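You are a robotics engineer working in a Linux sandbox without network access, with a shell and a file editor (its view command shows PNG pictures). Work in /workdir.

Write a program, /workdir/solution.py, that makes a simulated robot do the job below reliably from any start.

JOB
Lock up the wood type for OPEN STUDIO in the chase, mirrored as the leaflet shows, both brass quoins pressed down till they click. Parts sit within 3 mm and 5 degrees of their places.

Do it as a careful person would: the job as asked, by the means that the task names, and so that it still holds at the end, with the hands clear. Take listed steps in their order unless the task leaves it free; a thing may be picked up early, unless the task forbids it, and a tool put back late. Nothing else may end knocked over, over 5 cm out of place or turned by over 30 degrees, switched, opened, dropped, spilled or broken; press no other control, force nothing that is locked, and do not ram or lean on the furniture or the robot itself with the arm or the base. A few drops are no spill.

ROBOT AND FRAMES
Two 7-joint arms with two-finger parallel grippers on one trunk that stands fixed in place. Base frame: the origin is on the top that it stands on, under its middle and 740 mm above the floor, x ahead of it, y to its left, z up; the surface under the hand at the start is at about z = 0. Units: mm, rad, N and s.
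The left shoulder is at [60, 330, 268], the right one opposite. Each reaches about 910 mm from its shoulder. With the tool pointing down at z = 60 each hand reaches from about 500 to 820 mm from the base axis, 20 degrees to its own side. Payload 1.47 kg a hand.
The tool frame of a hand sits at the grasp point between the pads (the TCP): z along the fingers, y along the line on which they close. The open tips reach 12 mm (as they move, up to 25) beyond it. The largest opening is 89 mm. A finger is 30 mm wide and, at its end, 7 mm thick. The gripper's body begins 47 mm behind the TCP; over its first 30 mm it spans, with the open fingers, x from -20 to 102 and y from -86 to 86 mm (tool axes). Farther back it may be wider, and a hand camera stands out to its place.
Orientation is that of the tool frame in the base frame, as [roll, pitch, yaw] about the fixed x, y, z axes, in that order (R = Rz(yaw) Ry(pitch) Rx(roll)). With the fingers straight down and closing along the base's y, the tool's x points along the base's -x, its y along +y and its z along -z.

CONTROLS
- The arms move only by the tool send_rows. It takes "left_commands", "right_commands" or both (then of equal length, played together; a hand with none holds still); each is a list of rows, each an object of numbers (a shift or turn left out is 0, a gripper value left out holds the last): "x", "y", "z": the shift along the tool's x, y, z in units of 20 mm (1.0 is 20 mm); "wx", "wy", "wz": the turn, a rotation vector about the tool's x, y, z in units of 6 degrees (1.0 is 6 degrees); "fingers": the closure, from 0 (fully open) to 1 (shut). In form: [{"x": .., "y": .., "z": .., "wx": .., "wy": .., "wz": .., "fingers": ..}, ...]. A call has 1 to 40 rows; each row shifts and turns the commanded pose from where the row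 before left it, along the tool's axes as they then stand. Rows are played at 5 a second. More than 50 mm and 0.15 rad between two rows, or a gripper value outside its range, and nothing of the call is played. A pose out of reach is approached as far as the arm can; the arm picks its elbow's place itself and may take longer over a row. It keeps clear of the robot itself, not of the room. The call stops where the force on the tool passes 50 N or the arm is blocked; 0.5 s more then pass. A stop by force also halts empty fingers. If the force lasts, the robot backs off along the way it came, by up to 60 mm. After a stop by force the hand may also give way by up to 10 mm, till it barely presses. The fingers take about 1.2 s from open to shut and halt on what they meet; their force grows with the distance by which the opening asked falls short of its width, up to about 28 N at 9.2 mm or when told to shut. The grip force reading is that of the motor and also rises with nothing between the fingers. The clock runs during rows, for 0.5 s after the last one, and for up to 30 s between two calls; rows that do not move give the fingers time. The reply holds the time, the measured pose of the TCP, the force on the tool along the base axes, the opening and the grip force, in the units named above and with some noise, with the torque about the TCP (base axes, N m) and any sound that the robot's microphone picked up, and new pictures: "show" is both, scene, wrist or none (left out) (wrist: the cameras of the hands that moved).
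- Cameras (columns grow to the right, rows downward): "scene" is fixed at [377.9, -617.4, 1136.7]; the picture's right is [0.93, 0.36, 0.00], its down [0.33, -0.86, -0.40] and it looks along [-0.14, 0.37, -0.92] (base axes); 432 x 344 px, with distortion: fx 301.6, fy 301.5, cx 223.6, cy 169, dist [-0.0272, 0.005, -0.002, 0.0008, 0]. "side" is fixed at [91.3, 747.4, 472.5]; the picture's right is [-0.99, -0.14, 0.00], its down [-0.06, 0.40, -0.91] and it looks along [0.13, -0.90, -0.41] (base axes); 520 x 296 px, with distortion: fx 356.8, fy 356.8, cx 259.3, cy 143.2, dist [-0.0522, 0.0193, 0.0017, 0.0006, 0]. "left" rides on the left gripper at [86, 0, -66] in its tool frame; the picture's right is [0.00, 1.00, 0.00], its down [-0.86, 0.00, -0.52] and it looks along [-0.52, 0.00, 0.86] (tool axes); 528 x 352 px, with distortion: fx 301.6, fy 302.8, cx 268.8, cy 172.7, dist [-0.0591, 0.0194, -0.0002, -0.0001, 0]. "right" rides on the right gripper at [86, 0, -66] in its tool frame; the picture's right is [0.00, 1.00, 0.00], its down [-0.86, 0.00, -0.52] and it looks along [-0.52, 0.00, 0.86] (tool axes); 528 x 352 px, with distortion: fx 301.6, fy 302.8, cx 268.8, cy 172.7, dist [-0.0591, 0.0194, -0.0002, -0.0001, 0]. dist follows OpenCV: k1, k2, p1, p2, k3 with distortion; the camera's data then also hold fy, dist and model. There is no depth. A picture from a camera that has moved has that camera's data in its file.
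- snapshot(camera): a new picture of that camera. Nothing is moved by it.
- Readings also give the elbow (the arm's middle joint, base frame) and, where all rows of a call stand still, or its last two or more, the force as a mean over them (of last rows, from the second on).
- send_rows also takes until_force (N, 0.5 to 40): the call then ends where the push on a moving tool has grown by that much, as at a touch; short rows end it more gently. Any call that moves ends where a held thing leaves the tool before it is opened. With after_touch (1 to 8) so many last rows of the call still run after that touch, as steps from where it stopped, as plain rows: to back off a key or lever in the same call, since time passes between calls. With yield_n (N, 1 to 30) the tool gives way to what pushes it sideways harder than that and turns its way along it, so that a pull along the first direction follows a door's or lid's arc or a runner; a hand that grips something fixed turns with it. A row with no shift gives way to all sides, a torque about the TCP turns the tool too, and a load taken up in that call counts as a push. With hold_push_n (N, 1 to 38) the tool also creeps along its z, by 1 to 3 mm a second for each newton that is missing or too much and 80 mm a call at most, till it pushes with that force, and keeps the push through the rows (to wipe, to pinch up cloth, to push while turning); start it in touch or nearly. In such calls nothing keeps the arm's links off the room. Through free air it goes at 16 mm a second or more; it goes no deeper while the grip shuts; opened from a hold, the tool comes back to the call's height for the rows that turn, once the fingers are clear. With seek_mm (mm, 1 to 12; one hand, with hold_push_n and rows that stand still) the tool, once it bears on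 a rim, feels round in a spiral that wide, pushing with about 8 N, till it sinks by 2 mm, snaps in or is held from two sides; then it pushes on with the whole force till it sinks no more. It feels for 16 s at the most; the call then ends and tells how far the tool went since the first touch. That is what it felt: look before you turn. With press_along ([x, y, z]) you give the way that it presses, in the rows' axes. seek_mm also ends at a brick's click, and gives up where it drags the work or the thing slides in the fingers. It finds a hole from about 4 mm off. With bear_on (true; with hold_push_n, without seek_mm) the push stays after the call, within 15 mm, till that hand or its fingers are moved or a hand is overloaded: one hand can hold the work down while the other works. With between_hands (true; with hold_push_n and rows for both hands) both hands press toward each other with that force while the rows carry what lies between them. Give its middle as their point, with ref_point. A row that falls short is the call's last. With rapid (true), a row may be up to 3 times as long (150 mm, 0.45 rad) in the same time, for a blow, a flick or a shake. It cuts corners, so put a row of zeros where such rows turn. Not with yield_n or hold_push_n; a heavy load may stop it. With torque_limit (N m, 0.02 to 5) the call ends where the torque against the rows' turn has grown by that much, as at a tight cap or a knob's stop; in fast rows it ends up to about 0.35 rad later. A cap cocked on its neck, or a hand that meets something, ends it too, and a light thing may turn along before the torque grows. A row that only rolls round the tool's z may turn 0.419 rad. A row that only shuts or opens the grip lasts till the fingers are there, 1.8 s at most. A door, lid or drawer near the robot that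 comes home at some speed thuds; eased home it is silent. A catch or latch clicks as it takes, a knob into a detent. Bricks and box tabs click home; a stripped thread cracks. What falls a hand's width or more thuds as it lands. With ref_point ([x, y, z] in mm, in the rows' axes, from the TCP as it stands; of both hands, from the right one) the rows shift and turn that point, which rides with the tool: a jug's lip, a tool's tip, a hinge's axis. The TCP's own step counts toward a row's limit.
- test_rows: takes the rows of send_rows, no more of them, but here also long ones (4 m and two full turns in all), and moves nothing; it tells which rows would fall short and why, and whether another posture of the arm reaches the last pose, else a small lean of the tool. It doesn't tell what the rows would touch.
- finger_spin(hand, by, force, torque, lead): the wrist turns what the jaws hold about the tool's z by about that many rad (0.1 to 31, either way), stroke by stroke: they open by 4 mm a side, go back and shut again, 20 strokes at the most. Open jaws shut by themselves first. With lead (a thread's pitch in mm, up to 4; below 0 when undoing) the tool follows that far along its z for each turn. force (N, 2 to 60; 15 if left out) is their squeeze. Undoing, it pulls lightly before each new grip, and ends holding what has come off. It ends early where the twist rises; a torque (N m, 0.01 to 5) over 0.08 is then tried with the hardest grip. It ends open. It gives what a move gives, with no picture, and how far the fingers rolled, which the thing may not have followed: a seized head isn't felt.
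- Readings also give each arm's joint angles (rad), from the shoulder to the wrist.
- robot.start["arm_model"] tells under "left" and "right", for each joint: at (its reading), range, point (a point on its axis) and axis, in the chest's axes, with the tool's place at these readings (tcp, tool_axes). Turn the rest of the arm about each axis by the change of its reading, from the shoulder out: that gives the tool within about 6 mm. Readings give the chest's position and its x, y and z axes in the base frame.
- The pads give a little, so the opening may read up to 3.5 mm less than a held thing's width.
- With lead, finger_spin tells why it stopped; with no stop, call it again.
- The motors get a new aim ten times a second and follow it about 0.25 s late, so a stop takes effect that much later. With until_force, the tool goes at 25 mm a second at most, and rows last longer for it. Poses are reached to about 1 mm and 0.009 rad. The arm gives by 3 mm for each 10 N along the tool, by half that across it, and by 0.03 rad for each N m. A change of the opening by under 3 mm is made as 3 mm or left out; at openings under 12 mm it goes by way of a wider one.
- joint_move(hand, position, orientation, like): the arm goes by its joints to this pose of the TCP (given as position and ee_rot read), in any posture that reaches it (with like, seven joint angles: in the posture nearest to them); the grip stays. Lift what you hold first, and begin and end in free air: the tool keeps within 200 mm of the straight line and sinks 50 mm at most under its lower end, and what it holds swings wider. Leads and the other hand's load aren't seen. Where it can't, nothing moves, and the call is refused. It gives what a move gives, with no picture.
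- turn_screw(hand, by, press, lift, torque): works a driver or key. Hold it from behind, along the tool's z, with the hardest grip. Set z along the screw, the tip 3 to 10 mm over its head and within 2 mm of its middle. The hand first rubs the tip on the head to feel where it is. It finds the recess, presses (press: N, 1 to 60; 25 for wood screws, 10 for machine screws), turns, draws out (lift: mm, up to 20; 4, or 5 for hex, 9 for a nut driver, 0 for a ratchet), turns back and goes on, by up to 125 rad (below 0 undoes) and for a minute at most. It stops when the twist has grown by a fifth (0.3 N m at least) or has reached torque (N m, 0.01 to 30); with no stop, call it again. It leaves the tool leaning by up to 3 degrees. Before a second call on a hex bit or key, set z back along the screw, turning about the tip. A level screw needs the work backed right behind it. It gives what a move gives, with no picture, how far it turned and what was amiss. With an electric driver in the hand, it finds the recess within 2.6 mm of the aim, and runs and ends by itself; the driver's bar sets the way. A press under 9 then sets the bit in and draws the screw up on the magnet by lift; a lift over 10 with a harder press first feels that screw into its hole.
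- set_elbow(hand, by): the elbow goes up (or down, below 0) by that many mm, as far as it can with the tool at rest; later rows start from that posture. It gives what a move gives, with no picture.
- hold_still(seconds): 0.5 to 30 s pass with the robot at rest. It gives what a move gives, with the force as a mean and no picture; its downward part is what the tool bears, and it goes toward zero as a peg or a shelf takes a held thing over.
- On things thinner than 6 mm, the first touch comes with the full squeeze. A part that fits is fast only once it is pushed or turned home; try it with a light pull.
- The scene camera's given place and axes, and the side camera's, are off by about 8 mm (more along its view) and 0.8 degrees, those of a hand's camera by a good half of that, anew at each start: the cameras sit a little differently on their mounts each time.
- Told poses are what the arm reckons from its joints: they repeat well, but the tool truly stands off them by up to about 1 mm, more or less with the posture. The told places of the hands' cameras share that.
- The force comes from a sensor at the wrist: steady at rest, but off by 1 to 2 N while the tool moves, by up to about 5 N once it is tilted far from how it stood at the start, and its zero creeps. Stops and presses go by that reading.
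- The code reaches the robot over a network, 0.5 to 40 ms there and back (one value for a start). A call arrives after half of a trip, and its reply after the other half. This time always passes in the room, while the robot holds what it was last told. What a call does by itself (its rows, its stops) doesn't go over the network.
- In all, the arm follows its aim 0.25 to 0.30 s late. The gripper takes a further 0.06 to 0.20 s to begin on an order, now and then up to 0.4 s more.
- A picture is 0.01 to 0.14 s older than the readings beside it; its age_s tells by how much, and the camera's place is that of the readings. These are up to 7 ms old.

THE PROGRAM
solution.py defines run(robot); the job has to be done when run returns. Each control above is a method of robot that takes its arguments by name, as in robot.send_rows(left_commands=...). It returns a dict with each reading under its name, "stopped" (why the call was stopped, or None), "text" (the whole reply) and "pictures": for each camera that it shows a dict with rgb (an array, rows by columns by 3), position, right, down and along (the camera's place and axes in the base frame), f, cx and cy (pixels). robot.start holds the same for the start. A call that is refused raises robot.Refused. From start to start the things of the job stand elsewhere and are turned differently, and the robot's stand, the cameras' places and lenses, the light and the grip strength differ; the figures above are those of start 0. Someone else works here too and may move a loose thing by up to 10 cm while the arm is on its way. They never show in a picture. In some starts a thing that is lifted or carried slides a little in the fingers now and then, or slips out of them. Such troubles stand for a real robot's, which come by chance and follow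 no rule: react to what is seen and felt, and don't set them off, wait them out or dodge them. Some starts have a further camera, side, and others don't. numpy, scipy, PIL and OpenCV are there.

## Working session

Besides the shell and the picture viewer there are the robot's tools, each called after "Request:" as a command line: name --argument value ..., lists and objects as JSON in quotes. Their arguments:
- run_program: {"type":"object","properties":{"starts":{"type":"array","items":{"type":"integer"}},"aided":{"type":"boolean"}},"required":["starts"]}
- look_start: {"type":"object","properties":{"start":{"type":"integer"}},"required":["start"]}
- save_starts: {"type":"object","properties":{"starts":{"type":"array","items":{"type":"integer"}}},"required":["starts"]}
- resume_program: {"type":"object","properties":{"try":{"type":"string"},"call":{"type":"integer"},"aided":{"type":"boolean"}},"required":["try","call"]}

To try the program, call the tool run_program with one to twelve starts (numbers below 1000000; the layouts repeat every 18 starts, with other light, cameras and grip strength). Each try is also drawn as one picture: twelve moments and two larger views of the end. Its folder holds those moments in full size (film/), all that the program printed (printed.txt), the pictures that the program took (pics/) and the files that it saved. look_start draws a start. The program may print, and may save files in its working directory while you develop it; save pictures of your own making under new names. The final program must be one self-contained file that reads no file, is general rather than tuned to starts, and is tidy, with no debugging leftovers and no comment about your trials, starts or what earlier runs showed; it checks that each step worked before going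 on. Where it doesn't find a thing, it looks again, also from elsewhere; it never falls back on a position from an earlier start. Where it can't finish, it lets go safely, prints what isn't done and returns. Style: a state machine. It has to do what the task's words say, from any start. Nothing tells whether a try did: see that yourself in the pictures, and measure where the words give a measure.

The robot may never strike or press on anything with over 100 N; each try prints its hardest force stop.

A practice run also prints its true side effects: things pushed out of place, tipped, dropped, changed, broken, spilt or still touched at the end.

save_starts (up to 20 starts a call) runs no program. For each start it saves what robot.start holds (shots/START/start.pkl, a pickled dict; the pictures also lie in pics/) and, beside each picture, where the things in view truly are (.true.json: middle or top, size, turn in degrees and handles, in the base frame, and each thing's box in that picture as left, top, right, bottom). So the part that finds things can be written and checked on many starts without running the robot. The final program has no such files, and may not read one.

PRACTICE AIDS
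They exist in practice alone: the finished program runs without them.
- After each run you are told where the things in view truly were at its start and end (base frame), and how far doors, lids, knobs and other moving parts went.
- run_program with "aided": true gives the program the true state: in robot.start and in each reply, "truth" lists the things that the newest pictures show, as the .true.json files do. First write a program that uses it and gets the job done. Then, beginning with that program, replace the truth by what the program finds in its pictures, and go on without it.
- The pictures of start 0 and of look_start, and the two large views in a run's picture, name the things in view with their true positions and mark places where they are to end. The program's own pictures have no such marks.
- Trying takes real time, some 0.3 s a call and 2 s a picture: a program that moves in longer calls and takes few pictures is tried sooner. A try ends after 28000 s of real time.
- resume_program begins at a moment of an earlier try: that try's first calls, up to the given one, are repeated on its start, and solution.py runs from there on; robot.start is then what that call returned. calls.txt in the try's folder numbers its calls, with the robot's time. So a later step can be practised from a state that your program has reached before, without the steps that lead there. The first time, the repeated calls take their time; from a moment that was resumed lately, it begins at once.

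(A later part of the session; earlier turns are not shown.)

```bash
cd /workdir && cat dev.py build.sh dry.py t24.py off.py tr.py show.py
```

```text
# ================================================================== development hooks
import pickle, time, traceback, copy
np.set_printoptions(precision=1, suppress=True, linewidth=200)
STOP_AFTER = __STOP__
MOST_TROUBLES = 12
def true_kind(name):
    if name.startswith('letter'): return BLOCKS[name.split()[1].upper()]
    return {'star block':BLOCKS['star'],'thin reglet':REGLET,'long spacing bar':LONG_BAR,'short spacing bar':SHORT_BAR,'short quoin':SHORT_QUOIN,'long quoin':LONG_QUOIN}.get(name)
class Spy:
    def __init__(s, robot):
        s.r, s.start, s.Refused, s.n, s.clock, s.pics = robot, robot.start, robot.Refused, 0, 0, 0
    def __getattr__(s, name):
        def call(**kw):
            s.n += 1
            out = getattr(s.r, name)(**kw)
            s.clock = out.get('clock', s.clock); s.pics += len(out.get('pictures') or {})
            if name == 'test_rows':
                if 'fall short' in out['text']: print(f'    #{s.n} test:', out['text'][:260])
                return out
            odd = {k: v for k, v in out.items() if k not in s.start and k not in ('truth', 'taken') and 'mean force' not in k and 'joints allow' not in k and 'stopped in' not in k and 'stops so far' not in k}
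            h = next((k[:-9] for k in kw if k.endswith('_commands')), kw.get('hand'))
            if out.get('stopped') or odd or name in ('joint_move', 'set_elbow'):
                print(f'    #{s.n} {name} {h} t={s.clock:.1f} at {out.get(f"{h}_position")} F {out.get(f"{h}_contact_force")} w {out.get(f"{h}_width")}', (out.get('stopped') or '').replace('the force on the tool changed by as much as was asked','TOUCH').split('; the commanded')[0][:200], odd or '', np.degrees(out[f'{h}_joint angles']).round() if name != 'send_rows' else '')
            return out
        return call
def _wrap_state(name):
    f = getattr(Job, name)
    def g(self):
        t = time.process_time()
        print(f'#{self.robot.n} t={self.robot.clock:.0f} {name.upper()} {self.slot.kind.name if self.slot else ""} [{self.hand.name}]') if name != 'choose' else None
        if name == 'choose' and STOP_AFTER and self.bench.slots[STOP_AFTER - 1].part and self.way_home(self.bench.slots[STOP_AFTER - 1]) is None: return State.DONE
        if name == 'choose': snap(self)
        out = f(self)
        if name == 'calibrate':
            print('  chase', apply(self.bench.chase, CHASE_MIDDLE), round(heading(self.bench.chase[:2, 1]), 2), 'leaflet', self.bench.leaflet[:2, 3], round(heading(self.bench.leaflet[:2, 0]), 1))
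            for h in self.hands: print('  mount', (inverse(CAMERA) @ h.mount)[:3, 3], np.degrees(rotation_between(CAMERA, h.mount)), 'offset', h.offset)
        if name in ('calibrate', 'search'):
            print('  loose', ' '.join(f'{p.kind.name}({p.middle[0]:.0f},{p.middle[1]:.0f}):{p.score:.2f}' for p in self.bench.loose), 'leads', [np.int32(l[:2]).tolist() for l in self.bench.leads])
        if name == 'approach' and self.grasp:
            p, g_ = self.part, self.grasp
            print(f'  {p.kind.name} at {p.middle} up {p.pose[2,:3]} score {p.score:.2f} {g_.hand.name} w{g_.width} o{g_.opening} lean {np.degrees(np.arccos(-(p.pose@g_.pose)[2,2])):.0f} rest {g_.rest is not None} q {g_.hand.joints.round()} -> {out.name}')
        if name in ('push_home', 'press', 'inspect'):
            print('  forme', ' '.join(f'{s.kind.name}({e[0]:.1f},{e[1]:.1f},{a:.1f}|{s.part.score:.2f})' for s in self.bench.slots[:None] if s.part and (name == 'inspect' or s in self.bench.slots[max(0, self.bench.slots.index(self.slot) - 2):]) for e, a in [self.bench.error(s)]), 'off', self.hand.offset)
        if time.process_time() - t > 6: print(f'  cpu {time.process_time() - t:.1f}')
        return out
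    setattr(Job, name, g)
for _s in State:
    if _s is not State.DONE: _wrap_state(_s.name.lower())
_measure = Job.measure_load
def _m(self, hand, view):
    before = hand.load.pose
    _measure(self, hand, view)
    LOG[-1]['measured'] = hand.load.pose
    print(f'  in hand {hand.load.kind.name} moved {(hand.load.pose - before)[:3, 3]} turned {np.degrees(Rotation.from_matrix(hand.load.pose[:3,:3] @ before[:3,:3].T).as_rotvec())} score {hand.load.score:.2f} w {hand.width}')
Job.measure_load = _m
LOG = []
_picture = Hand.picture
def _p(self):
    view = _picture(self)
    b = JOB.bench
    LOG.append(dict(n=self.robot.n, hand=self.name, pose=view.pose, tool=self.pose, width=self.width, load=self.load and (self.load.kind.name, self.load.pose), chase=b.chase, leaflet=b.leaflet,
                    loose=[(p.kind.name, p.pose, p.score, p.grain) for p in b.loose], slots=[s.part and (s.part.pose, s.part.score, s.part.grain) for s in b.slots], fallen=[k.name for k in b.fallen], seen=b.seen.copy(), joints=self.joints, truth=self.reply.get('truth')))
    return view
Hand.picture = _p
import builtins
_OUT = []
def print(*a, **k):
    _OUT.append(' '.join(map(str, a)))
_follow = Hand.follow
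TRACE = []
def _f(self, path, opening=None, **o):
    a = self.told
    ok = _follow(self, path, opening, **o)
    TRACE.append((self.robot.n, self.name, len(path), opening, o, a, moved(path[-1], -self.offset), self.told, ok, self.reply[f'{self.name}_contact_force'], self.width, self.reply['text'] if ('sound' in self.reply['text'] or 'click' in self.reply['text'] or 'thud' in self.reply['text'] or not ok) else ''))
    return ok
Hand.follow = _f
import io, base64
class _P(pickle.Pickler):
    def persistent_id(s, o): return ('kind', o.name) if isinstance(o, Kind) else ('robot',) if isinstance(o, Spy) else None
class _U(pickle.Unpickler):
    def persistent_load(s, i): return {k.name: k for k in KINDS}[i[1]] if i[0] == 'kind' else s.spy
    def find_class(s, m, n): return globals()[n] if n in ('Job', 'Hand', 'Bench', 'Planner', 'Part', 'Slot', 'Box', 'Column', 'Grasp') else super().find_class(m, n)
SNAPS = {}
RESUME = __RESUME__
def snap(job):
    import sys, types
    m = sys.modules.setdefault(Job.__module__, types.ModuleType(Job.__module__))
    for c in (Job, Hand, Bench, Planner, Part, Slot, Box, Column, Grasp): setattr(m, c.__name__, c)
    keep = [h.reply for h in job.hands]
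    for h in job.hands: h.reply = {k: v for k, v in h.reply.items() if k not in ('pictures', 'truth')}
    f = io.BytesIO(); _P(f).dump(job); SNAPS[job.robot.n] = f.getvalue()
    for h, r in zip(job.hands, keep): h.reply = r
def run(robot):
    global JOB
    t = time.time(); spy = Spy(robot)
    if RESUME:
        u = _U(io.BytesIO(base64.b64decode(RESUME[1]))); u.spy = spy; JOB = u.load(); spy.n = RESUME[0]; JOB.troubles = 0
        Job.locate = lambda self: State.CHOOSE
    else: JOB = Job(spy)
    try: JOB.run()
    except Exception: print(traceback.format_exc())
    pickle.dump(LOG, open('log.pkl', 'wb')); pickle.dump(TRACE, open('trace.pkl', 'wb')); pickle.dump(SNAPS, open('snaps.pkl', 'wb'))
    open('out.txt', 'w').write('\n'.join(_OUT) + '\n')
    for l in [l for l in _OUT if l[:1] not in '# '][:14]: builtins.print(l[:160])
    builtins.print(f'END calls {spy.n} pics {spy.pics} clock {spy.clock:.0f} wall {time.time() - t:.0f} cpu {time.process_time():.0f} troubles {JOB.troubles}')
#!/bin/bash
# build.sh [dev [stop [run call]]]
cd /workdir
python3 - "$@" <<'P'
import sys,glob,pickle,base64
text='\n\n\n'.join(open(f).read().strip('\n') for f in sorted(glob.glob('src/*.py')))+'\n'
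open('lib.py','w').write(text)
res='None'
if len(sys.argv)>4:
    snaps=pickle.load(open(glob.glob('runs/%03d_start%s'%(int(sys.argv[3].partition(':')[0]),sys.argv[3].partition(':')[2] or '*'))[0]+'/snaps.pkl','rb')); n=int(sys.argv[4])
    if n not in snaps: print('have',sorted(snaps)); sys.exit(1)
    res=repr((n,base64.b64encode(snaps[n]).decode()))
if len(sys.argv)>1: text+=open('dev.py').read().replace('__STOP__',sys.argv[2] if len(sys.argv)>2 else '0').replace('__RESUME__',res)
open('solution.py','w').write(text)
compile(text,'solution.py','exec')
P
"""kinematic dry run of the planner over the layouts"""
from off import *
from devtruth import *
import devtruth, time, json, os
devtruth.__dict__.update({k:v for k,v in lib.__dict__.items() if k.isupper()})
def parkpose(h): return shift(*(h.shoulder*(1,1,0)+400*direction(68*h.side)+200*Z))@pointing(68*h.side+180)
def put(h,p): h.told=h.aim=p; h.joints=solve_arm(h.shoulder,p)[0][0]
def layout(n):
    j=Job(Fake(n)); b=j.bench; st=j.robot.start
    cache=f'v/lay{n}.pkl'
    if not os.path.exists(cache):
        views=[h.view_of(st['pictures'][h.name]) for h in j.hands]; fixed=[View(p) for k,p in st['pictures'].items() if k in('scene','side')]
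        c=find_chase(views+fixed); pickle.dump((c,find_leaflet(views,c)),open(cache,'wb'))
    b.chase,b.leaflet=pickle.load(open(cache,'rb')); b.seen[:]=True
    seen={}
    for f in glob.glob(f'shots/{n}/pics/*.true.json'):
        t=json.load(open(f)); t=t if isinstance(t,list) else t.get('things',t)
        for x in t: seen[(x['name'],tuple(x['centre']))]=x
    for x in seen.values():
        k=devtruth.true_kind(x['name'])
        if k is None: continue
        lie=turn(Z,x['yaw']) if k.glyph else turn(Z,x['yaw']-90)@(turn(Y,90) if k.stuff!='dark' else np.eye(4))
        b.loose.append(Part(k,shift(*x['centre'][:2],k.extent(lie)[2]/2)@lie,.9,.5))
    for h in j.hands: put(h,parkpose(h)); h.parked=True; h.width=OPEN
    return j
def go(j,h,goal,what):
    o=j.planner.other(h); put(o,parkpose(o)); o.parked=True
    z=TRAVEL_FLOOR+12-apply(h.target,hand_points(round(h.width),False))[:,2].min()-(12 if h.load else 0)*-1
    if z>0: put(h,moved(h.target,z*Z))
    r=j.planner.route(h,goal); put(h,goal); h.parked=False
    return '' if r else f' NOROUTE({what})'
def dry(n):
    j=layout(n); b=j.bench; pl=j.planner; out=[]
    for slot in b.slots:
        parts=[p for p in b.loose if p.kind is slot.kind]
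        if not parts: out.append(f'{slot.kind.name}:-'); slot.part=Part(slot.kind,b.place_of(slot)); continue
        part=parts[0]; txt=''
        for k in range(4):
            g=pl.grasp(slot,part)
            if g is None: txt+=f' NOGRASP{np.int32(part.middle[:2])}'; break
            h=g.hand; tool=part.pose@g.pose; txt+=h.name[0]+go(j,h,moved(tool,100*Z),'hover')
            put(h,moved(tool,60*Z)); h.width=g.width; h.load=Part(part.kind,inverse(g.pose)); b.loose.remove(part)
            if g.rest is not None:
                p=pl.spot(h,h.load,[g.rest],h.pose,slot)
                if p is None: txt+=' NOSPOT'; break
                txt+='a'+go(j,h,moved(p@g.pose,60*Z),'aside'); part=Part(part.kind,p); b.loose.append(part); h.load=None; h.width=OPEN; continue
            if g.to_hand_over:
                m=pl.meeting(h,slot)
                if m is None: txt+=' NOMEET'; break
                txt+='m'+go(j,h,m[0]@g.pose,'give'); t=m[1].hand
                txt+='' if pl.route(t,m[0]@m[1].pose@shift(z=-60)) else ' NOROUTE(take)'
                h.load=None; h.width=OPEN; h=t; put(h,m[0]@m[1].pose); h.load=Part(REGLET,inverse(m[1].pose)); h.width=12
            if slot.is_quoin: txt+=go(j,h,moved(slot.kind.nearest_alike(b.place_of(slot),b.place_of(slot))@inverse(h.load.pose),38*Z),'ins')[:0]; break
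            p=pl.set_down(h,slot)
            if p is None: txt+=' NOSETDOWN'; break
            txt+=go(j,h,moved(p@inverse(h.load.pose),38*Z),'in'); h.load=None; h.width=OPEN
            off=(p-b.place_of(slot))[:3,3]@b.chase[:3,:3]
            slot.part=Part(slot.kind,moved(b.place_of(slot),b.outward(slot.toward*(off@slot.toward))))
            r=pl.rake(slot.part,b.outward(slot.toward),-off@slot.toward)
            txt+=' NORAKE' if r is None else '/'+r[0].name[0].upper()+('' if r[1]==OPEN else 's')+go(j,r[0],moved(r[2],40*Z),'rake')
            break
        for h in j.hands: h.load=None; h.width=OPEN
        if part in b.loose: b.loose.remove(part)
        slot.part=Part(slot.kind,b.place_of(slot)); out.append(f'{slot.kind.name}:{txt}')
    print(n,np.int32(apply(b.chase,CHASE_MIDDLE)[:2]),' '.join(out),flush=True)
if __name__=='__main__':
    for n in map(int,sys.argv[1:]): dry(n)
from dry import *
for n,name,xy in ((2,'O',(40,213)),(17,'N',(678,150))):
    j=layout(n); b=j.bench; pl=j.planner
    part=min(b.loose,key=lambda p:np.linalg.norm(p.middle[:2]-xy)); b.loose=[p for p in b.loose if p is part or p.kind.stuff!='wood']
    lie=levelled(part.pose); print(n,part.middle,yaw_of(part.pose),'leaflet',b.leaflet[:2,3],heading(b.leaflet[:2,0]), apply(inverse(b.leaflet),part.middle))
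    slot=next(s for s in b.slots if s.kind is part.kind)
    for pose,w,c in grasps_for_table(part.kind,lie,lie):
        for h in j.hands:
            tool=part.pose@pose; m=h.margin(tool)[0]
            if m>-25 and c%1<.9 and abs(apply(inverse(tool),part.middle)[0])<9:
                hov=moved(tool,100*Z); g=Grasp(h,pose,w,lie)
                print('  ',h.name,w,'z',tool[:3,2],'m %.0f hm %.0f room %.1f hroom %.1f'%(m,h.margin(hov)[0],pl.room(h,tool,w+4,part),pl.room(h,hov,OPEN,part,False)),solve_arm(h.shoulder,tool)[0][0].round(),pl.judge_grasp(g,part))
"""offline: rebuild a Job from a log entry"""
from show import *
import lib
np.set_printoptions(precision=1, suppress=True, linewidth=200)
class Fake:
    def __init__(s, n): s.start = pickle.load(open(f'shots/{n % 18}/start.pkl', 'rb'))
    class Refused(Exception): pass
def job_at(run, i):
    d, log, pics = load(run)
    if isinstance(i, str): i = next(k for k, e in enumerate(log) if e['n'] >= int(i[1:]))
    e = log[i]; j = Job(Fake(int(d.split('start')[1]))); b = j.bench
    b.chase, b.leaflet = e['chase'], e['leaflet']; b.seen[:] = e.get('seen', True)
    b.loose = [Part(KN[n], p, s, g) for n, p, s, g in e['loose']]
    b.fallen = {KN[n] for n in e['fallen']}
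    for s, x in zip(b.slots, e['slots']): s.part = x and Part(s.kind, *x)
    for h in j.hands:
        if h.name == e['hand']:
            h.told = h.aim = e['tool']; h.width = e['width']; j.hand = h
            h.load = e['load'] and Part(KN[e['load'][0]], e.get('measured', e['load'][1]))
        else:
            h.told = h.aim = shift(*(h.shoulder * (1, 1, 0) + 400 * direction(68 * h.side) + 200 * Z)) @ pointing(68 * h.side + 180); h.parked = True
        h.joints = solve_arm(h.shoulder, h.told)[0][0]
    j.calibrated = True
    return j, e, view_of(e, pics[i])
import sys,pickle,glob,numpy as np
np.set_printoptions(precision=1,suppress=True,linewidth=220)
r,_,st=sys.argv[1].partition(':'); d=glob.glob(f'runs/{int(r):03d}_start{st or "*"}')[0]
for n,h,k,op,o,a,goal,told,ok,F,w,text in pickle.load(open(d+'/trace.pkl','rb')):
    if int(sys.argv[2])<=n<=int(sys.argv[3]): print(n,h,k,op,o,'from',a[:3,3],'goal',goal[:3,3],'err',(told-goal)[:3,3],ok,F,w,text[-700:].replace('\n',' | ') if len(sys.argv)>4 else '')
"""show.py run idx... : overlays; idx = index in log (negative ok) or '#n' call number"""
import sys, glob, pickle, json, numpy as np, cv2
from lib import *
from geo import loadpic
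from mont import mont
def load(run):
    r, _, st = str(run).partition(':')
    d = glob.glob(f'runs/{int(r):03d}_start{st or "*"}')[0]
    log = pickle.load(open(d + '/log.pkl', 'rb'))
    pics = sorted((f for f in glob.glob(d + '/pics/*.png') if not f.split('/')[-1].startswith('000') and ('left' in f.split('/')[-1] or 'right' in f.split('/')[-1])), key=lambda f: int(f.split('/')[-1].split('_')[0]))
    return d, log, pics[len(pics) - len(log):] if len(pics) == len(log) + 1 else pics
KN = {k.name: k for k in KINDS}
def picture(f):
    j = json.load(open(f[:-4] + '.json')); j['rgb'] = cv2.imread(f)[..., ::-1].copy(); return j
def view_of(e, f):
    return View(picture(f), e['pose'])
def draw(img, v, kind, pose, col, s):
    e, o = v.visible_edges(kind.edges.placed(pose).only(kind.unhidden(pose, v.eye)))
    for p in v.project(e.point): cv2.circle(img, tuple(np.int32((p + .5) * s - .5)), 1, col, -1)
def overlay(e, f, after=None, s=2, plain=False):
    v = view_of(e, f); img = cv2.resize(picture(f)['rgb'], None, fx=s, fy=s, interpolation=cv2.INTER_CUBIC)
    if plain: return img
    a = after or e
    for n, p, sc, g in a['loose']: draw(img, v, KN[n], p, (0, 255, 0), s)
    for sl, x in zip(forme(), a['slots']):
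        if x: draw(img, v, sl.kind, x[0], (0, 255, 255), s)
    if a['load']: draw(img, v, KN[a['load'][0]], e['tool'] @ a['load'][1], (255, 0, 255), s)
    return img
if __name__ == '__main__':
    d, log, pics = load(sys.argv[1]); args = sys.argv[2:]; plain = 'plain' in args; args = [a for a in args if a != 'plain']
    if not args:
        print(len(log), len(pics)); print(' '.join(f"{i}:#{e['n']}" for i, e in enumerate(log))); sys.exit()
    ims, labels = [], []
    for a in args:
        i = next(k for k, e in enumerate(log) if e['n'] >= int(a[1:])) if a[0] == 'n' else int(a)
        f = log[i].get('file') or pics[i]
        ims.append(np.ascontiguousarray(overlay(log[i], f, log[i].get('after'), plain=plain)[..., ::-1])); labels.append(f"{i} #{log[i]['n']} {f.split('/')[-1]}")
    mont(ims, 'v/show.png', 2 if len(ims) > 1 else 1, 1 if len(ims) < 3 else 0.75, labels)
```

```bash
cd /workdir && ./build.sh dev 0
```

```text
(no output)
```

Request:
run_program --starts '[4,5,6,7,8,9]'

```text
start 4: the program ran to its end; ended at 1002 s after 547 calls; force stops 0; side effects: none; picture: runs/017_start4/film.png
truly, at the start (base frame, mm): star block middle [260.0, 230.0, 12.0], turned -108.0 degrees; letter o block middle [517.0, -289.0, 12.0], turned -43.0 degrees; letter p block middle [295.0, 497.0, 12.0], turned 142.0 degrees; letter e block middle [527.0, -137.0, 12.0], turned -128.0 degrees; letter n block middle [102.0, 190.0, 12.0], turned -164.0 degrees; star block middle [389.0, -332.0, 12.0], turned 162.0 degrees; letter s block middle [228.0, -180.0, 12.0], turned 144.0 degrees; letter t block middle [373.0, 498.0, 12.0], turned -172.0 degrees; letter u block middle [299.0, -182.0, 12.0], turned -51.0 degrees; letter d block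 middle [412.0, 264.0, 12.0], turned 164.0 degrees; letter i block middle [521.0, -211.0, 12.0], turned 1.0 degrees; letter o block middle [408.0, 353.0, 12.0], turned -173.0 degrees; thin reglet middle [536.0, 192.0, 6.0], turned 103.0 degrees; long spacing bar middle [102.0, -148.0, 9.0], turned -31.0 degrees; short spacing bar middle [594.0, 347.0, 9.0], turned 53.0 degrees; short quoin middle [400.0, -202.0, 8.0], turned 38.0 degrees
truly, at the end (base frame, mm): star block middle [419.0, -56.0, 32.0], turned -90.0 degrees; letter o block middle [419.0, -30.0, 32.0], turned -90.0 degrees; letter p block middle [419.0, -1.0, 32.0], turned -90.0 degrees; letter e block middle [419.0, 25.0, 32.0], turned -90.0 degrees; letter n block middle [419.0, 53.0, 32.0], turned -90.0 degrees; star block middle [419.0, 80.0, 32.0], turned -90.0 degrees; letter s block middle [356.0, -52.0, 32.0], turned 90.0 degrees; letter t block middle [356.0, -25.0, 32.0], turned -90.0 degrees; letter u block middle [356.0, 3.0, 32.0], turned -90.0 degrees; letter d block middle [356.0, 33.0, 32.0], turned -90.0 degrees; letter i block middle [356.0, 54.0, 32.0], turned -90.0 degrees; letter o block middle [356.0, 76.0, 32.0], turned 90.0 degrees; thin reglet middle [387.0, 12.0, 29.0], turned -90.0 degrees; long spacing bar middle [319.0, 12.0, 29.0], turned -89.0 degrees; short spacing bar middle [387.0, 100.0, 29.0], turned 0.0 degrees; short quoin middle [400.0, -202.0, 8.0], turned 38.0 degrees
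APPROACH: no way to take the long bar
SEARCH: the left hand finds no way to [-90. 183. 196.]
SEARCH: the right hand finds no way to [ -90. -194.  196.]
SEARCH: the right hand finds no way to [ -79. -186.  144.]
SEARCH: the right hand finds no way to [-85. -75. 144.]
not done: the reglet is 8.0 mm and 1 degrees off
not done: the long bar is 4.1 mm and 1 degrees off
not done: the long quoin is not in the chase
not done: the short quoin is not in the chase
END calls 547 pics 102 clock 1002 wall 575 cpu 72 troubles 5

start 5: the program ran to its end; ended at 894 s after 504 calls; force stops 0; side effects: type quoin side is still touched; picture: runs/017_start5/film.png
truly, at the start (base frame, mm): star block middle [128.0, 223.0, 12.0], turned 19.0 degrees; letter o block middle [327.0, -57.0, 12.0], turned 4.0 degrees; letter p block middle [431.0, 439.0, 12.0], turned 89.0 degrees; letter e block middle [319.0, -168.0, 12.0], turned 52.0 degrees; letter n block middle [430.0, 573.0, 12.0], turned 159.0 degrees; star block middle [417.0, -306.0, 12.0], turned 129.0 degrees; letter s block middle [534.0, -143.0, 12.0], turned 104.0 degrees; letter t block middle [200.0, 174.0, 12.0], turned -74.0 degrees; letter u block middle [173.0, 40.0, 12.0], turned -147.0 degrees; letter d block middle [352.0, 455.0, 12.0], turned -138.0 degrees; letter i block middle [292.0, -335.0, 12.0], turned 17.0 degrees; letter o block middle [177.0, 503.0, 12.0], turned 119.0 degrees; thin reglet middle [460.0, 339.0, 6.0], turned 144.0 degrees; long spacing bar middle [432.0, -96.0, 9.0], turned 117.0 degrees; short spacing bar middle [537.0, 161.0, 9.0], turned 63.0 degrees; short quoin middle [494.0, -211.0, 8.0], turned -136.0 degrees
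truly, at the end (base frame, mm): star block middle [419.0, 44.0, 32.0], turned 90.0 degrees; letter o block middle [419.0, 70.0, 32.0], turned 90.0 degrees; letter p block middle [419.0, 99.0, 32.0], turned -90.0 degrees; letter e block middle [419.0, 125.0, 32.0], turned -90.0 degrees; letter n block middle [419.0, 153.0, 32.0], turned 90.0 degrees; star block middle [419.0, 180.0, 32.0], turned -90.0 degrees; letter s block middle [357.0, 48.0, 32.0], turned 90.0 degrees; letter t block middle [356.0, 75.0, 32.0], turned -90.0 degrees; letter u block middle [356.0, 103.0, 32.0], turned -90.0 degrees; letter d block middle [356.0, 133.0, 32.0], turned -90.0 degrees; letter i block middle [356.0, 154.0, 32.0], turned 90.0 degrees; letter o block middle [356.0, 176.0, 32.0], turned 90.0 degrees; thin reglet middle [387.0, 112.0, 29.0], turned -90.0 degrees; long spacing bar middle [322.0, 112.0, 29.0], turned 90.0 degrees; short spacing bar middle [386.0, 200.0, 29.0], turned 0.0 degrees; short quoin middle [211.0, -699.0, 170.0], turned 133.0 degrees
PUSH_HOME: the finger met something behind the O
PUSH_HOME: no room to push the star home
PUSH_HOME: no room to push the star home
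PUSH_HOME: no room to push the star home
PUSH_HOME: no room to push the star home
PUSH_HOME: no room to push the star home
SET_ASIDE: the long quoin met something on its way down
SET_ASIDE: the long quoin met something on its way down
PRESS: the right hand stopped on its way: out of reach
INSERT: the short quoin cannot be made out in the right hand
SET_ASIDE: the right hand finds no way to [200. 240.  99.]
SET_ASIDE: the short quoin cannot be made out in the right hand
GIVE_UP: the short quoin cannot be made out in the right hand
not done: the short quoin is not in the chase
END calls 504 pics 74 clock 894 wall 523 cpu 63 troubles 13

start 6: the program ran to its end; ended at 870 s after 486 calls; force stops 0; side effects: none; picture: runs/017_start6/film.png
truly, at the start (base frame, mm): star block middle [191.0, 372.0, 12.0], turned 82.0 degrees; letter o block middle [164.0, -214.0, 12.0], turned -107.0 degrees; letter p block middle [204.0, 436.0, 12.0], turned -83.0 degrees; letter e block middle [280.0, -238.0, 12.0], turned 126.0 degrees; letter n block middle [295.0, 370.0, 12.0], turned -82.0 degrees; star block middle [392.0, -178.0, 12.0], turned 95.0 degrees; letter s block middle [142.0, 138.0, 12.0], turned -45.0 degrees; letter t block middle [298.0, 631.0, 12.0], turned 20.0 degrees; letter u block middle [271.0, -23.0, 12.0], turned -57.0 degrees; letter d block middle [122.0, 207.0, 12.0], turned -86.0 degrees; letter i block middle [348.0, 7.0, 12.0], turned -97.0 degrees; letter o block middle [558.0, 511.0, 12.0], turned 67.0 degrees; thin reglet middle [395.0, 586.0, 6.0], turned -60.0 degrees; long spacing bar middle [105.0, -86.0, 9.0], turned 172.0 degrees; short spacing bar middle [431.0, 429.0, 9.0], turned 107.0 degrees; short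 quoin middle [331.0, -138.0, 8.0], turned 94.0 degrees
truly, at the end (base frame, mm): star block middle [369.0, 94.0, 32.0], turned 90.0 degrees; letter o block middle [307.0, 227.0, 32.0], turned -90.0 degrees; letter p block middle [369.0, 149.0, 32.0], turned -90.0 degrees; letter e block middle [369.0, 175.0, 32.0], turned -90.0 degrees; letter n block middle [369.0, 203.0, 32.0], turned -90.0 degrees; star block middle [369.0, 230.0, 32.0], turned 90.0 degrees; letter s block middle [306.0, 98.0, 32.0], turned -90.0 degrees; letter t block middle [306.0, 125.0, 32.0], turned -90.0 degrees; letter u block middle [306.0, 153.0, 32.0], turned -90.0 degrees; letter d block middle [306.0, 183.0, 32.0], turned -90.0 degrees; letter i block middle [306.0, 204.0, 32.0], turned -90.0 degrees; letter o block middle [369.0, 120.0, 32.0], turned 90.0 degrees; thin reglet middle [337.0, 163.0, 29.0], turned 90.0 degrees; long spacing bar middle [105.0, -86.0, 9.0], turned 172.0 degrees; short spacing bar middle [431.0, 429.0, 9.0], turned 107.0 degrees; short quoin middle [331.0, -138.0, 8.0], turned 94.0 degrees
not done: the long bar is not in the chase
not done: the short bar is not in the chase
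not done: the long quoin is not in the chase
not done: the short quoin is not in the chase
END calls 486 pics 96 clock 870 wall 495 cpu 63 troubles 0

start 7: the program ran to its end; ended at 712 s after 401 calls; force stops 0; side effects: none; picture: runs/017_start7/film.png
truly, at the start (base frame, mm): star block middle [431.0, 158.0, 12.0], turned -35.0 degrees; letter o block middle [381.0, -527.0, 12.0], turned -148.0 degrees; letter p block middle [319.0, 155.0, 12.0], turned 6.0 degrees; letter e block middle [297.0, -404.0, 12.0], turned 176.0 degrees; letter n block middle [378.0, 15.0, 12.0], turned -50.0 degrees; star block middle [199.0, -262.0, 12.0], turned 79.0 degrees; letter s block middle [218.0, -389.0, 12.0], turned 94.0 degrees; letter t block middle [234.0, 23.0, 12.0], turned 164.0 degrees; letter u block middle [407.0, -382.0, 12.0], turned -172.0 degrees; letter d block middle [450.0, 13.0, 12.0], turned 177.0 degrees; letter i block middle [259.0, -456.0, 12.0], turned 97.0 degrees; letter o block middle [264.0, 242.0, 12.0], turned 15.0 degrees; thin reglet middle [424.0, 275.0, 6.0], turned -21.0 degrees; long spacing bar middle [525.0, -430.0, 9.0], turned 127.0 degrees; short spacing bar middle [552.0, -200.0, 9.0], turned 99.0 degrees; short quoin middle [73.0, -532.0, 8.0], turned 14.0 degrees
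truly, at the end (base frame, mm): star block middle [419.0, -120.0, 32.0], turned -90.0 degrees; letter o block middle [419.0, -230.0, 32.0], turned -90.0 degrees; letter p block middle [419.0, -201.0, 32.0], turned -90.0 degrees; letter e block middle [419.0, -175.0, 32.0], turned -90.0 degrees; letter n block middle [419.0, -147.0, 32.0], turned -90.0 degrees; star block middle [419.0, -255.0, 32.0], turned 90.0 degrees; letter s block middle [356.0, -252.0, 32.0], turned 90.0 degrees; letter t block middle [356.0, -225.0, 32.0], turned -90.0 degrees; letter u block middle [357.0, -196.0, 32.0], turned -90.0 degrees; letter d block middle [450.0, 13.0, 12.0], turned 177.0 degrees; letter i block middle [259.0, -456.0, 12.0], turned 97.0 degrees; letter o block middle [264.0, 242.0, 12.0], turned 15.0 degrees; thin reglet middle [388.0, -187.0, 29.0], turned 90.0 degrees; long spacing bar middle [525.0, -430.0, 9.0], turned 127.0 degrees; short spacing bar middle [552.0, -200.0, 9.0], turned 99.0 degrees; short quoin middle [73.0, -532.0, 8.0], turned 14.0 degrees
SEARCH: the right hand finds no way to [ -80. -180.  260.]
SEARCH: the left hand finds no way to [-80. 150. 260.]
SEARCH: the right hand finds no way to [ -80. -150.  260.]
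SEARCH: the left hand finds no way to [-70. 211. 144.]
SEARCH: the right hand finds no way to [ -70. -231.  144.]
not done: the D is not in the chase
not done: the I is not in the chase
not done: the O is not in the chase
not done: the long bar is not in the chase
not done: the short bar is not in the chase
not done: the long quoin is not in the chase
not done: the short quoin is not in the chase
END calls 401 pics 81 clock 712 wall 408 cpu 52 troubles 5

start 8: the program ran to its end; ended at 922 s after 502 calls; force stops 0; side effects: none; picture: runs/017_start8/film.png
truly, at the start (base frame, mm): star block middle [153.0, 50.0, 12.0], turned 137.0 degrees; letter o block middle [375.0, -348.0, 12.0], turned -107.0 degrees; letter p block middle [517.0, -2.0, 12.0], turned -143.0 degrees; letter e block middle [322.0, -546.0, 12.0], turned 43.0 degrees; letter n block middle [316.0, 156.0, 12.0], turned -133.0 degrees; star block middle [148.0, -431.0, 12.0], turned -76.0 degrees; letter s block middle [541.0, -298.0, 12.0], turned -68.0 degrees; letter t block middle [470.0, 249.0, 12.0], turned 122.0 degrees; letter u block middle [90.0, -507.0, 12.0], turned -149.0 degrees; letter d block middle [365.0, 245.0, 12.0], turned 18.0 degrees; letter i block middle [193.0, -306.0, 12.0], turned 139.0 degrees; letter o block middle [437.0, 325.0, 12.0], turned 18.0 degrees; thin reglet middle [409.0, 81.0, 6.0], turned 95.0 degrees; long spacing bar middle [512.0, -423.0, 9.0], turned -66.0 degrees; short spacing bar middle [154.0, -72.0, 9.0], turned 169.0 degrees; short quoin middle [341.0, -450.0, 8.0], turned 94.0 degrees
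truly, at the end (base frame, mm): star block middle [419.0, -256.0, 32.0], turned -90.0 degrees; letter o block middle [419.0, -230.0, 32.0], turned -90.0 degrees; letter p block middle [419.0, -201.0, 32.0], turned -90.0 degrees; letter e block middle [419.0, -175.0, 32.0], turned -90.0 degrees; letter n block middle [419.0, -147.0, 32.0], turned -90.0 degrees; star block middle [419.0, -120.0, 32.0], turned 90.0 degrees; letter s block middle [357.0, -252.0, 32.0], turned -90.0 degrees; letter t block middle [357.0, -225.0, 32.0], turned -90.0 degrees; letter u block middle [357.0, -197.0, 32.0], turned -90.0 degrees; letter d block middle [357.0, -167.0, 32.0], turned -90.0 degrees; letter i block middle [357.0, -146.0, 32.0], turned 90.0 degrees; letter o block middle [357.0, -124.0, 32.0], turned -90.0 degrees; thin reglet middle [388.0, -188.0, 29.0], turned -90.0 degrees; long spacing bar middle [323.0, -188.0, 29.0], turned -90.0 degrees; short spacing bar middle [387.0, -100.0, 29.0], turned -180.0 degrees; short quoin middle [388.0, -82.0, 31.0], turned 90.0 degrees
END calls 502 pics 78 clock 922 wall 527 cpu 60 troubles 0

start 9: the program ran to its end; ended at 774 s after 448 calls; force stops 0; side effects: type foot is still touched; picture: runs/017_start9/film.png
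truly, at the start (base frame, mm): star block middle [277.0, 295.0, 12.0], turned -150.0 degrees; letter o block middle [179.0, -446.0, 12.0], turned 108.0 degrees; letter p block middle [163.0, 47.0, 12.0], turned 51.0 degrees; letter e block middle [379.0, -421.0, 12.0], turned 76.0 degrees; letter n block middle [140.0, 229.0, 12.0], turned 26.0 degrees; star block middle [162.0, -83.0, 12.0], turned 179.0 degrees; letter s block middle [378.0, -188.0, 12.0], turned 121.0 degrees; letter t block middle [293.0, 218.0, 12.0], turned 30.0 degrees; letter u block middle [230.0, -283.0, 12.0], turned -136.0 degrees; letter d block middle [538.0, 81.0, 12.0], turned 83.0 degrees; letter i block middle [277.0, -390.0, 12.0], turned 141.0 degrees; letter o block middle [161.0, 114.0, 12.0], turned -64.0 degrees; thin reglet middle [494.0, 179.0, 6.0], turned 174.0 degrees; long spacing bar middle [450.0, -284.0, 9.0], turned 37.0 degrees; short spacing bar middle [502.0, 324.0, 9.0], turned -169.0 degrees; short quoin middle [286.0, -488.0, 8.0], turned 4.0 degrees
truly, at the end (base frame, mm): star block middle [419.0, 80.0, 32.0], turned -90.0 degrees; letter o block middle [357.0, 76.0, 32.0], turned -90.0 degrees; letter p block middle [419.0, -1.0, 32.0], turned -90.0 degrees; letter e block middle [419.0, 25.0, 32.0], turned -90.0 degrees; letter n block middle [419.0, 53.0, 32.0], turned 90.0 degrees; star block middle [419.0, -56.0, 32.0], turned -90.0 degrees; letter s block middle [356.0, -52.0, 32.0], turned 90.0 degrees; letter t block middle [356.0, -25.0, 32.0], turned -90.0 degrees; letter u block middle [356.0, 3.0, 32.0], turned -90.0 degrees; letter d block middle [356.0, 33.0, 32.0], turned -90.0 degrees; letter i block middle [344.0, 54.0, 32.0],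 turned -90.0 degrees; letter o block middle [419.0, -30.0, 32.0], turned -90.0 degrees; thin reglet middle [387.0, 12.0, 29.0], turned -90.0 degrees; long spacing bar middle [186.0, -682.0, 174.0], turned -37.0 degrees; short spacing bar middle [502.0, 324.0, 9.0], turned -169.0 degrees; short quoin middle [286.0, -488.0, 8.0], turned 4.0 degrees
PUSH_HOME: the finger met something behind the O
APPROACH: the left hand finds no way to [ 233. -280.  131.]
PUSH_HOME: no room to push the I home
PUSH_HOME: no room to push the I home
PUSH_HOME: no room to push the I home
PUSH_HOME: no room to push the I home
PUSH_HOME: no room to push the I home
the long bar cannot go in as it is held
SET_ASIDE: the long bar cannot be made out in the right hand
SET_ASIDE: the long bar cannot be made out in the right hand
SET_ASIDE: the long bar cannot be made out in the right hand
SET_ASIDE: the long bar cannot be made out in the right hand
SET_ASIDE: the long bar cannot be made out in the right hand
GIVE_UP: the long bar cannot be made out in the right hand
END calls 448 pics 66 clock 774 wall 466 cpu 57 troubles 13
```

```bash
cd /workdir && grep -n "quoin" runs/017_start8/out.txt | cut -c1-260 | tail -32; tail -4 runs/017_start8/out.txt | cut -c1-600
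```

```text
182:#426 t=778 PICK long quoin [right]
183:#430 t=785 SET_ASIDE long quoin [right]
184:  in hand long quoin moved [-0. -0.  1.] turned [ 0.1 -2.6 -0. ] score 0.88 w 55.9
186:#436 t=794 APPROACH long quoin [right]
187:  long quoin at [258.7 151.    7.7] up [-1.  0. -0.] score 0.87 right w56.0 o72.0 lean 20 rest True q [ 42.  19.  37. 115. -39.  55. -69.] -> PICK
188:#438 t=795 PICK long quoin [right]
189:#442 t=803 SET_ASIDE long quoin [right]
190:  in hand long quoin moved [-0.  -0.6 -0.7] turned [-0.   1.7 -0.1] score 0.85 w 55.9
192:#448 t=813 APPROACH long quoin [right]
194:  long quoin at [290.3 121.7  11. ] up [ 0. -0.  1.] score 0.93 right w15.400000000000004 o31.400000000000006 lean 0 rest False q [ 58.  12.   5. 117.  -2.  51. -16.] -> PICK
195:#451 t=818 PICK long quoin [right]
196:#455 t=825 INSERT long quoin [right]
197:  in hand long quoin moved [ 0.  -0.3  0.9] turned [-0.  -0.5  0. ] score 0.88 w 16.1
198:  quoin 0 0 4.3 4.8 
199:#461 t=836 PRESS long quoin [right]
203:  forme long bar(0.5,0.7,0.0|0.86) short bar(2.2,4.0,0.4|0.67) long quoin(-0.4,-0.3,0.3|0.93) off [ 1.4 -0.6  0. ]
204:#467 t=849 APPROACH short quoin [right]
205:  short quoin at [ 342.5 -450.3    7.7] up [-1. -0. -0.] score 0.89 right w40.0 o56.0 lean 30 rest True q [-10.  -7. -30. 141.  20.  67.  36.] -> PICK
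206:#469 t=856 PICK short quoin [right]
207:#473 t=864 SET_ASIDE short quoin [right]
208:  in hand short quoin moved [-0.   0.3 -0.2] turned [ 0.1 -0.5  0.1] score 0.87 w 40.0
209:#479 t=875 APPROACH short quoin [right]
210:  short quoin at [ 471.6 -600.7   11. ] up [0. 0. 1.] score 0.92 right w15.4 o31.4 lean 0 rest False q [-27.  10.  -6. 120.   2.  50.  25.] -> PICK
211:#481 t=879 PICK short quoin [right]
212:#485 t=886 INSERT short quoin [right]
213:  in hand short quoin moved [ 0.4 -0.1  1.4] turned [-0.1 -0.1  0. ] score 0.74 w 16.1
214:  quoin 0 0 4.6 4.2 
215:#491 t=901 PRESS short quoin [right]
219:  forme short bar(2.2,4.0,0.4|0.67) long quoin(-0.2,-0.4,1.0|0.89) short quoin(0.2,1.0,0.7|0.81) off [ 0.5 -0.   0. ]
220:#497 t=914 INSPECT short quoin [right]
221:  forme star(0.4,-0.5,0.3|0.82) O(0.4,-0.3,0.4|0.84) P(0.1,-0.2,0.2|0.81) E(0.5,-0.0,0.2|0.82) N(0.2,0.1,0.4|0.82) star(0.1,0.2,0.3|0.79) reglet(-0.2,-1.1,0.3|0.88) S(0.0,-0.6,0.4|0.88) T(0.0,-0.4,0.3|0.86) U(0.0,-0.3,0.2|0.85) D(-0.1,-0.1,0.1|0.82) I(-0.3
222:#499 t=916 FINISH short quoin [right]
#497 t=914 INSPECT short quoin [right]
  forme star(0.4,-0.5,0.3|0.82) O(0.4,-0.3,0.4|0.84) P(0.1,-0.2,0.2|0.81) E(0.5,-0.0,0.2|0.82) N(0.2,0.1,0.4|0.82) star(0.1,0.2,0.3|0.79) reglet(-0.2,-1.1,0.3|0.88) S(0.0,-0.6,0.4|0.88) T(0.0,-0.4,0.3|0.86) U(0.0,-0.3,0.2|0.85) D(-0.1,-0.1,0.1|0.82) I(-0.3,-0.0,0.3|0.83) O(-0.5,0.2,0.4|0.88) long bar(0.3,0.4,0.3|0.78) short bar(1.2,0.8,0.5|0.79) long quoin(-0.5,-0.5,0.2|0.87) short quoin(0.3,1.0,0.5|0.92) off [ 0.8 -0.3  0. ]
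#499 t=916 FINISH short quoin [right]
    #502 joint_move right t=921.8 at [207.4, -701.0, 199.6] F [-0.5, 0.4, 0.2] w 88.9   [-68. -12.   0. 134.   0.  57.  20.]
```

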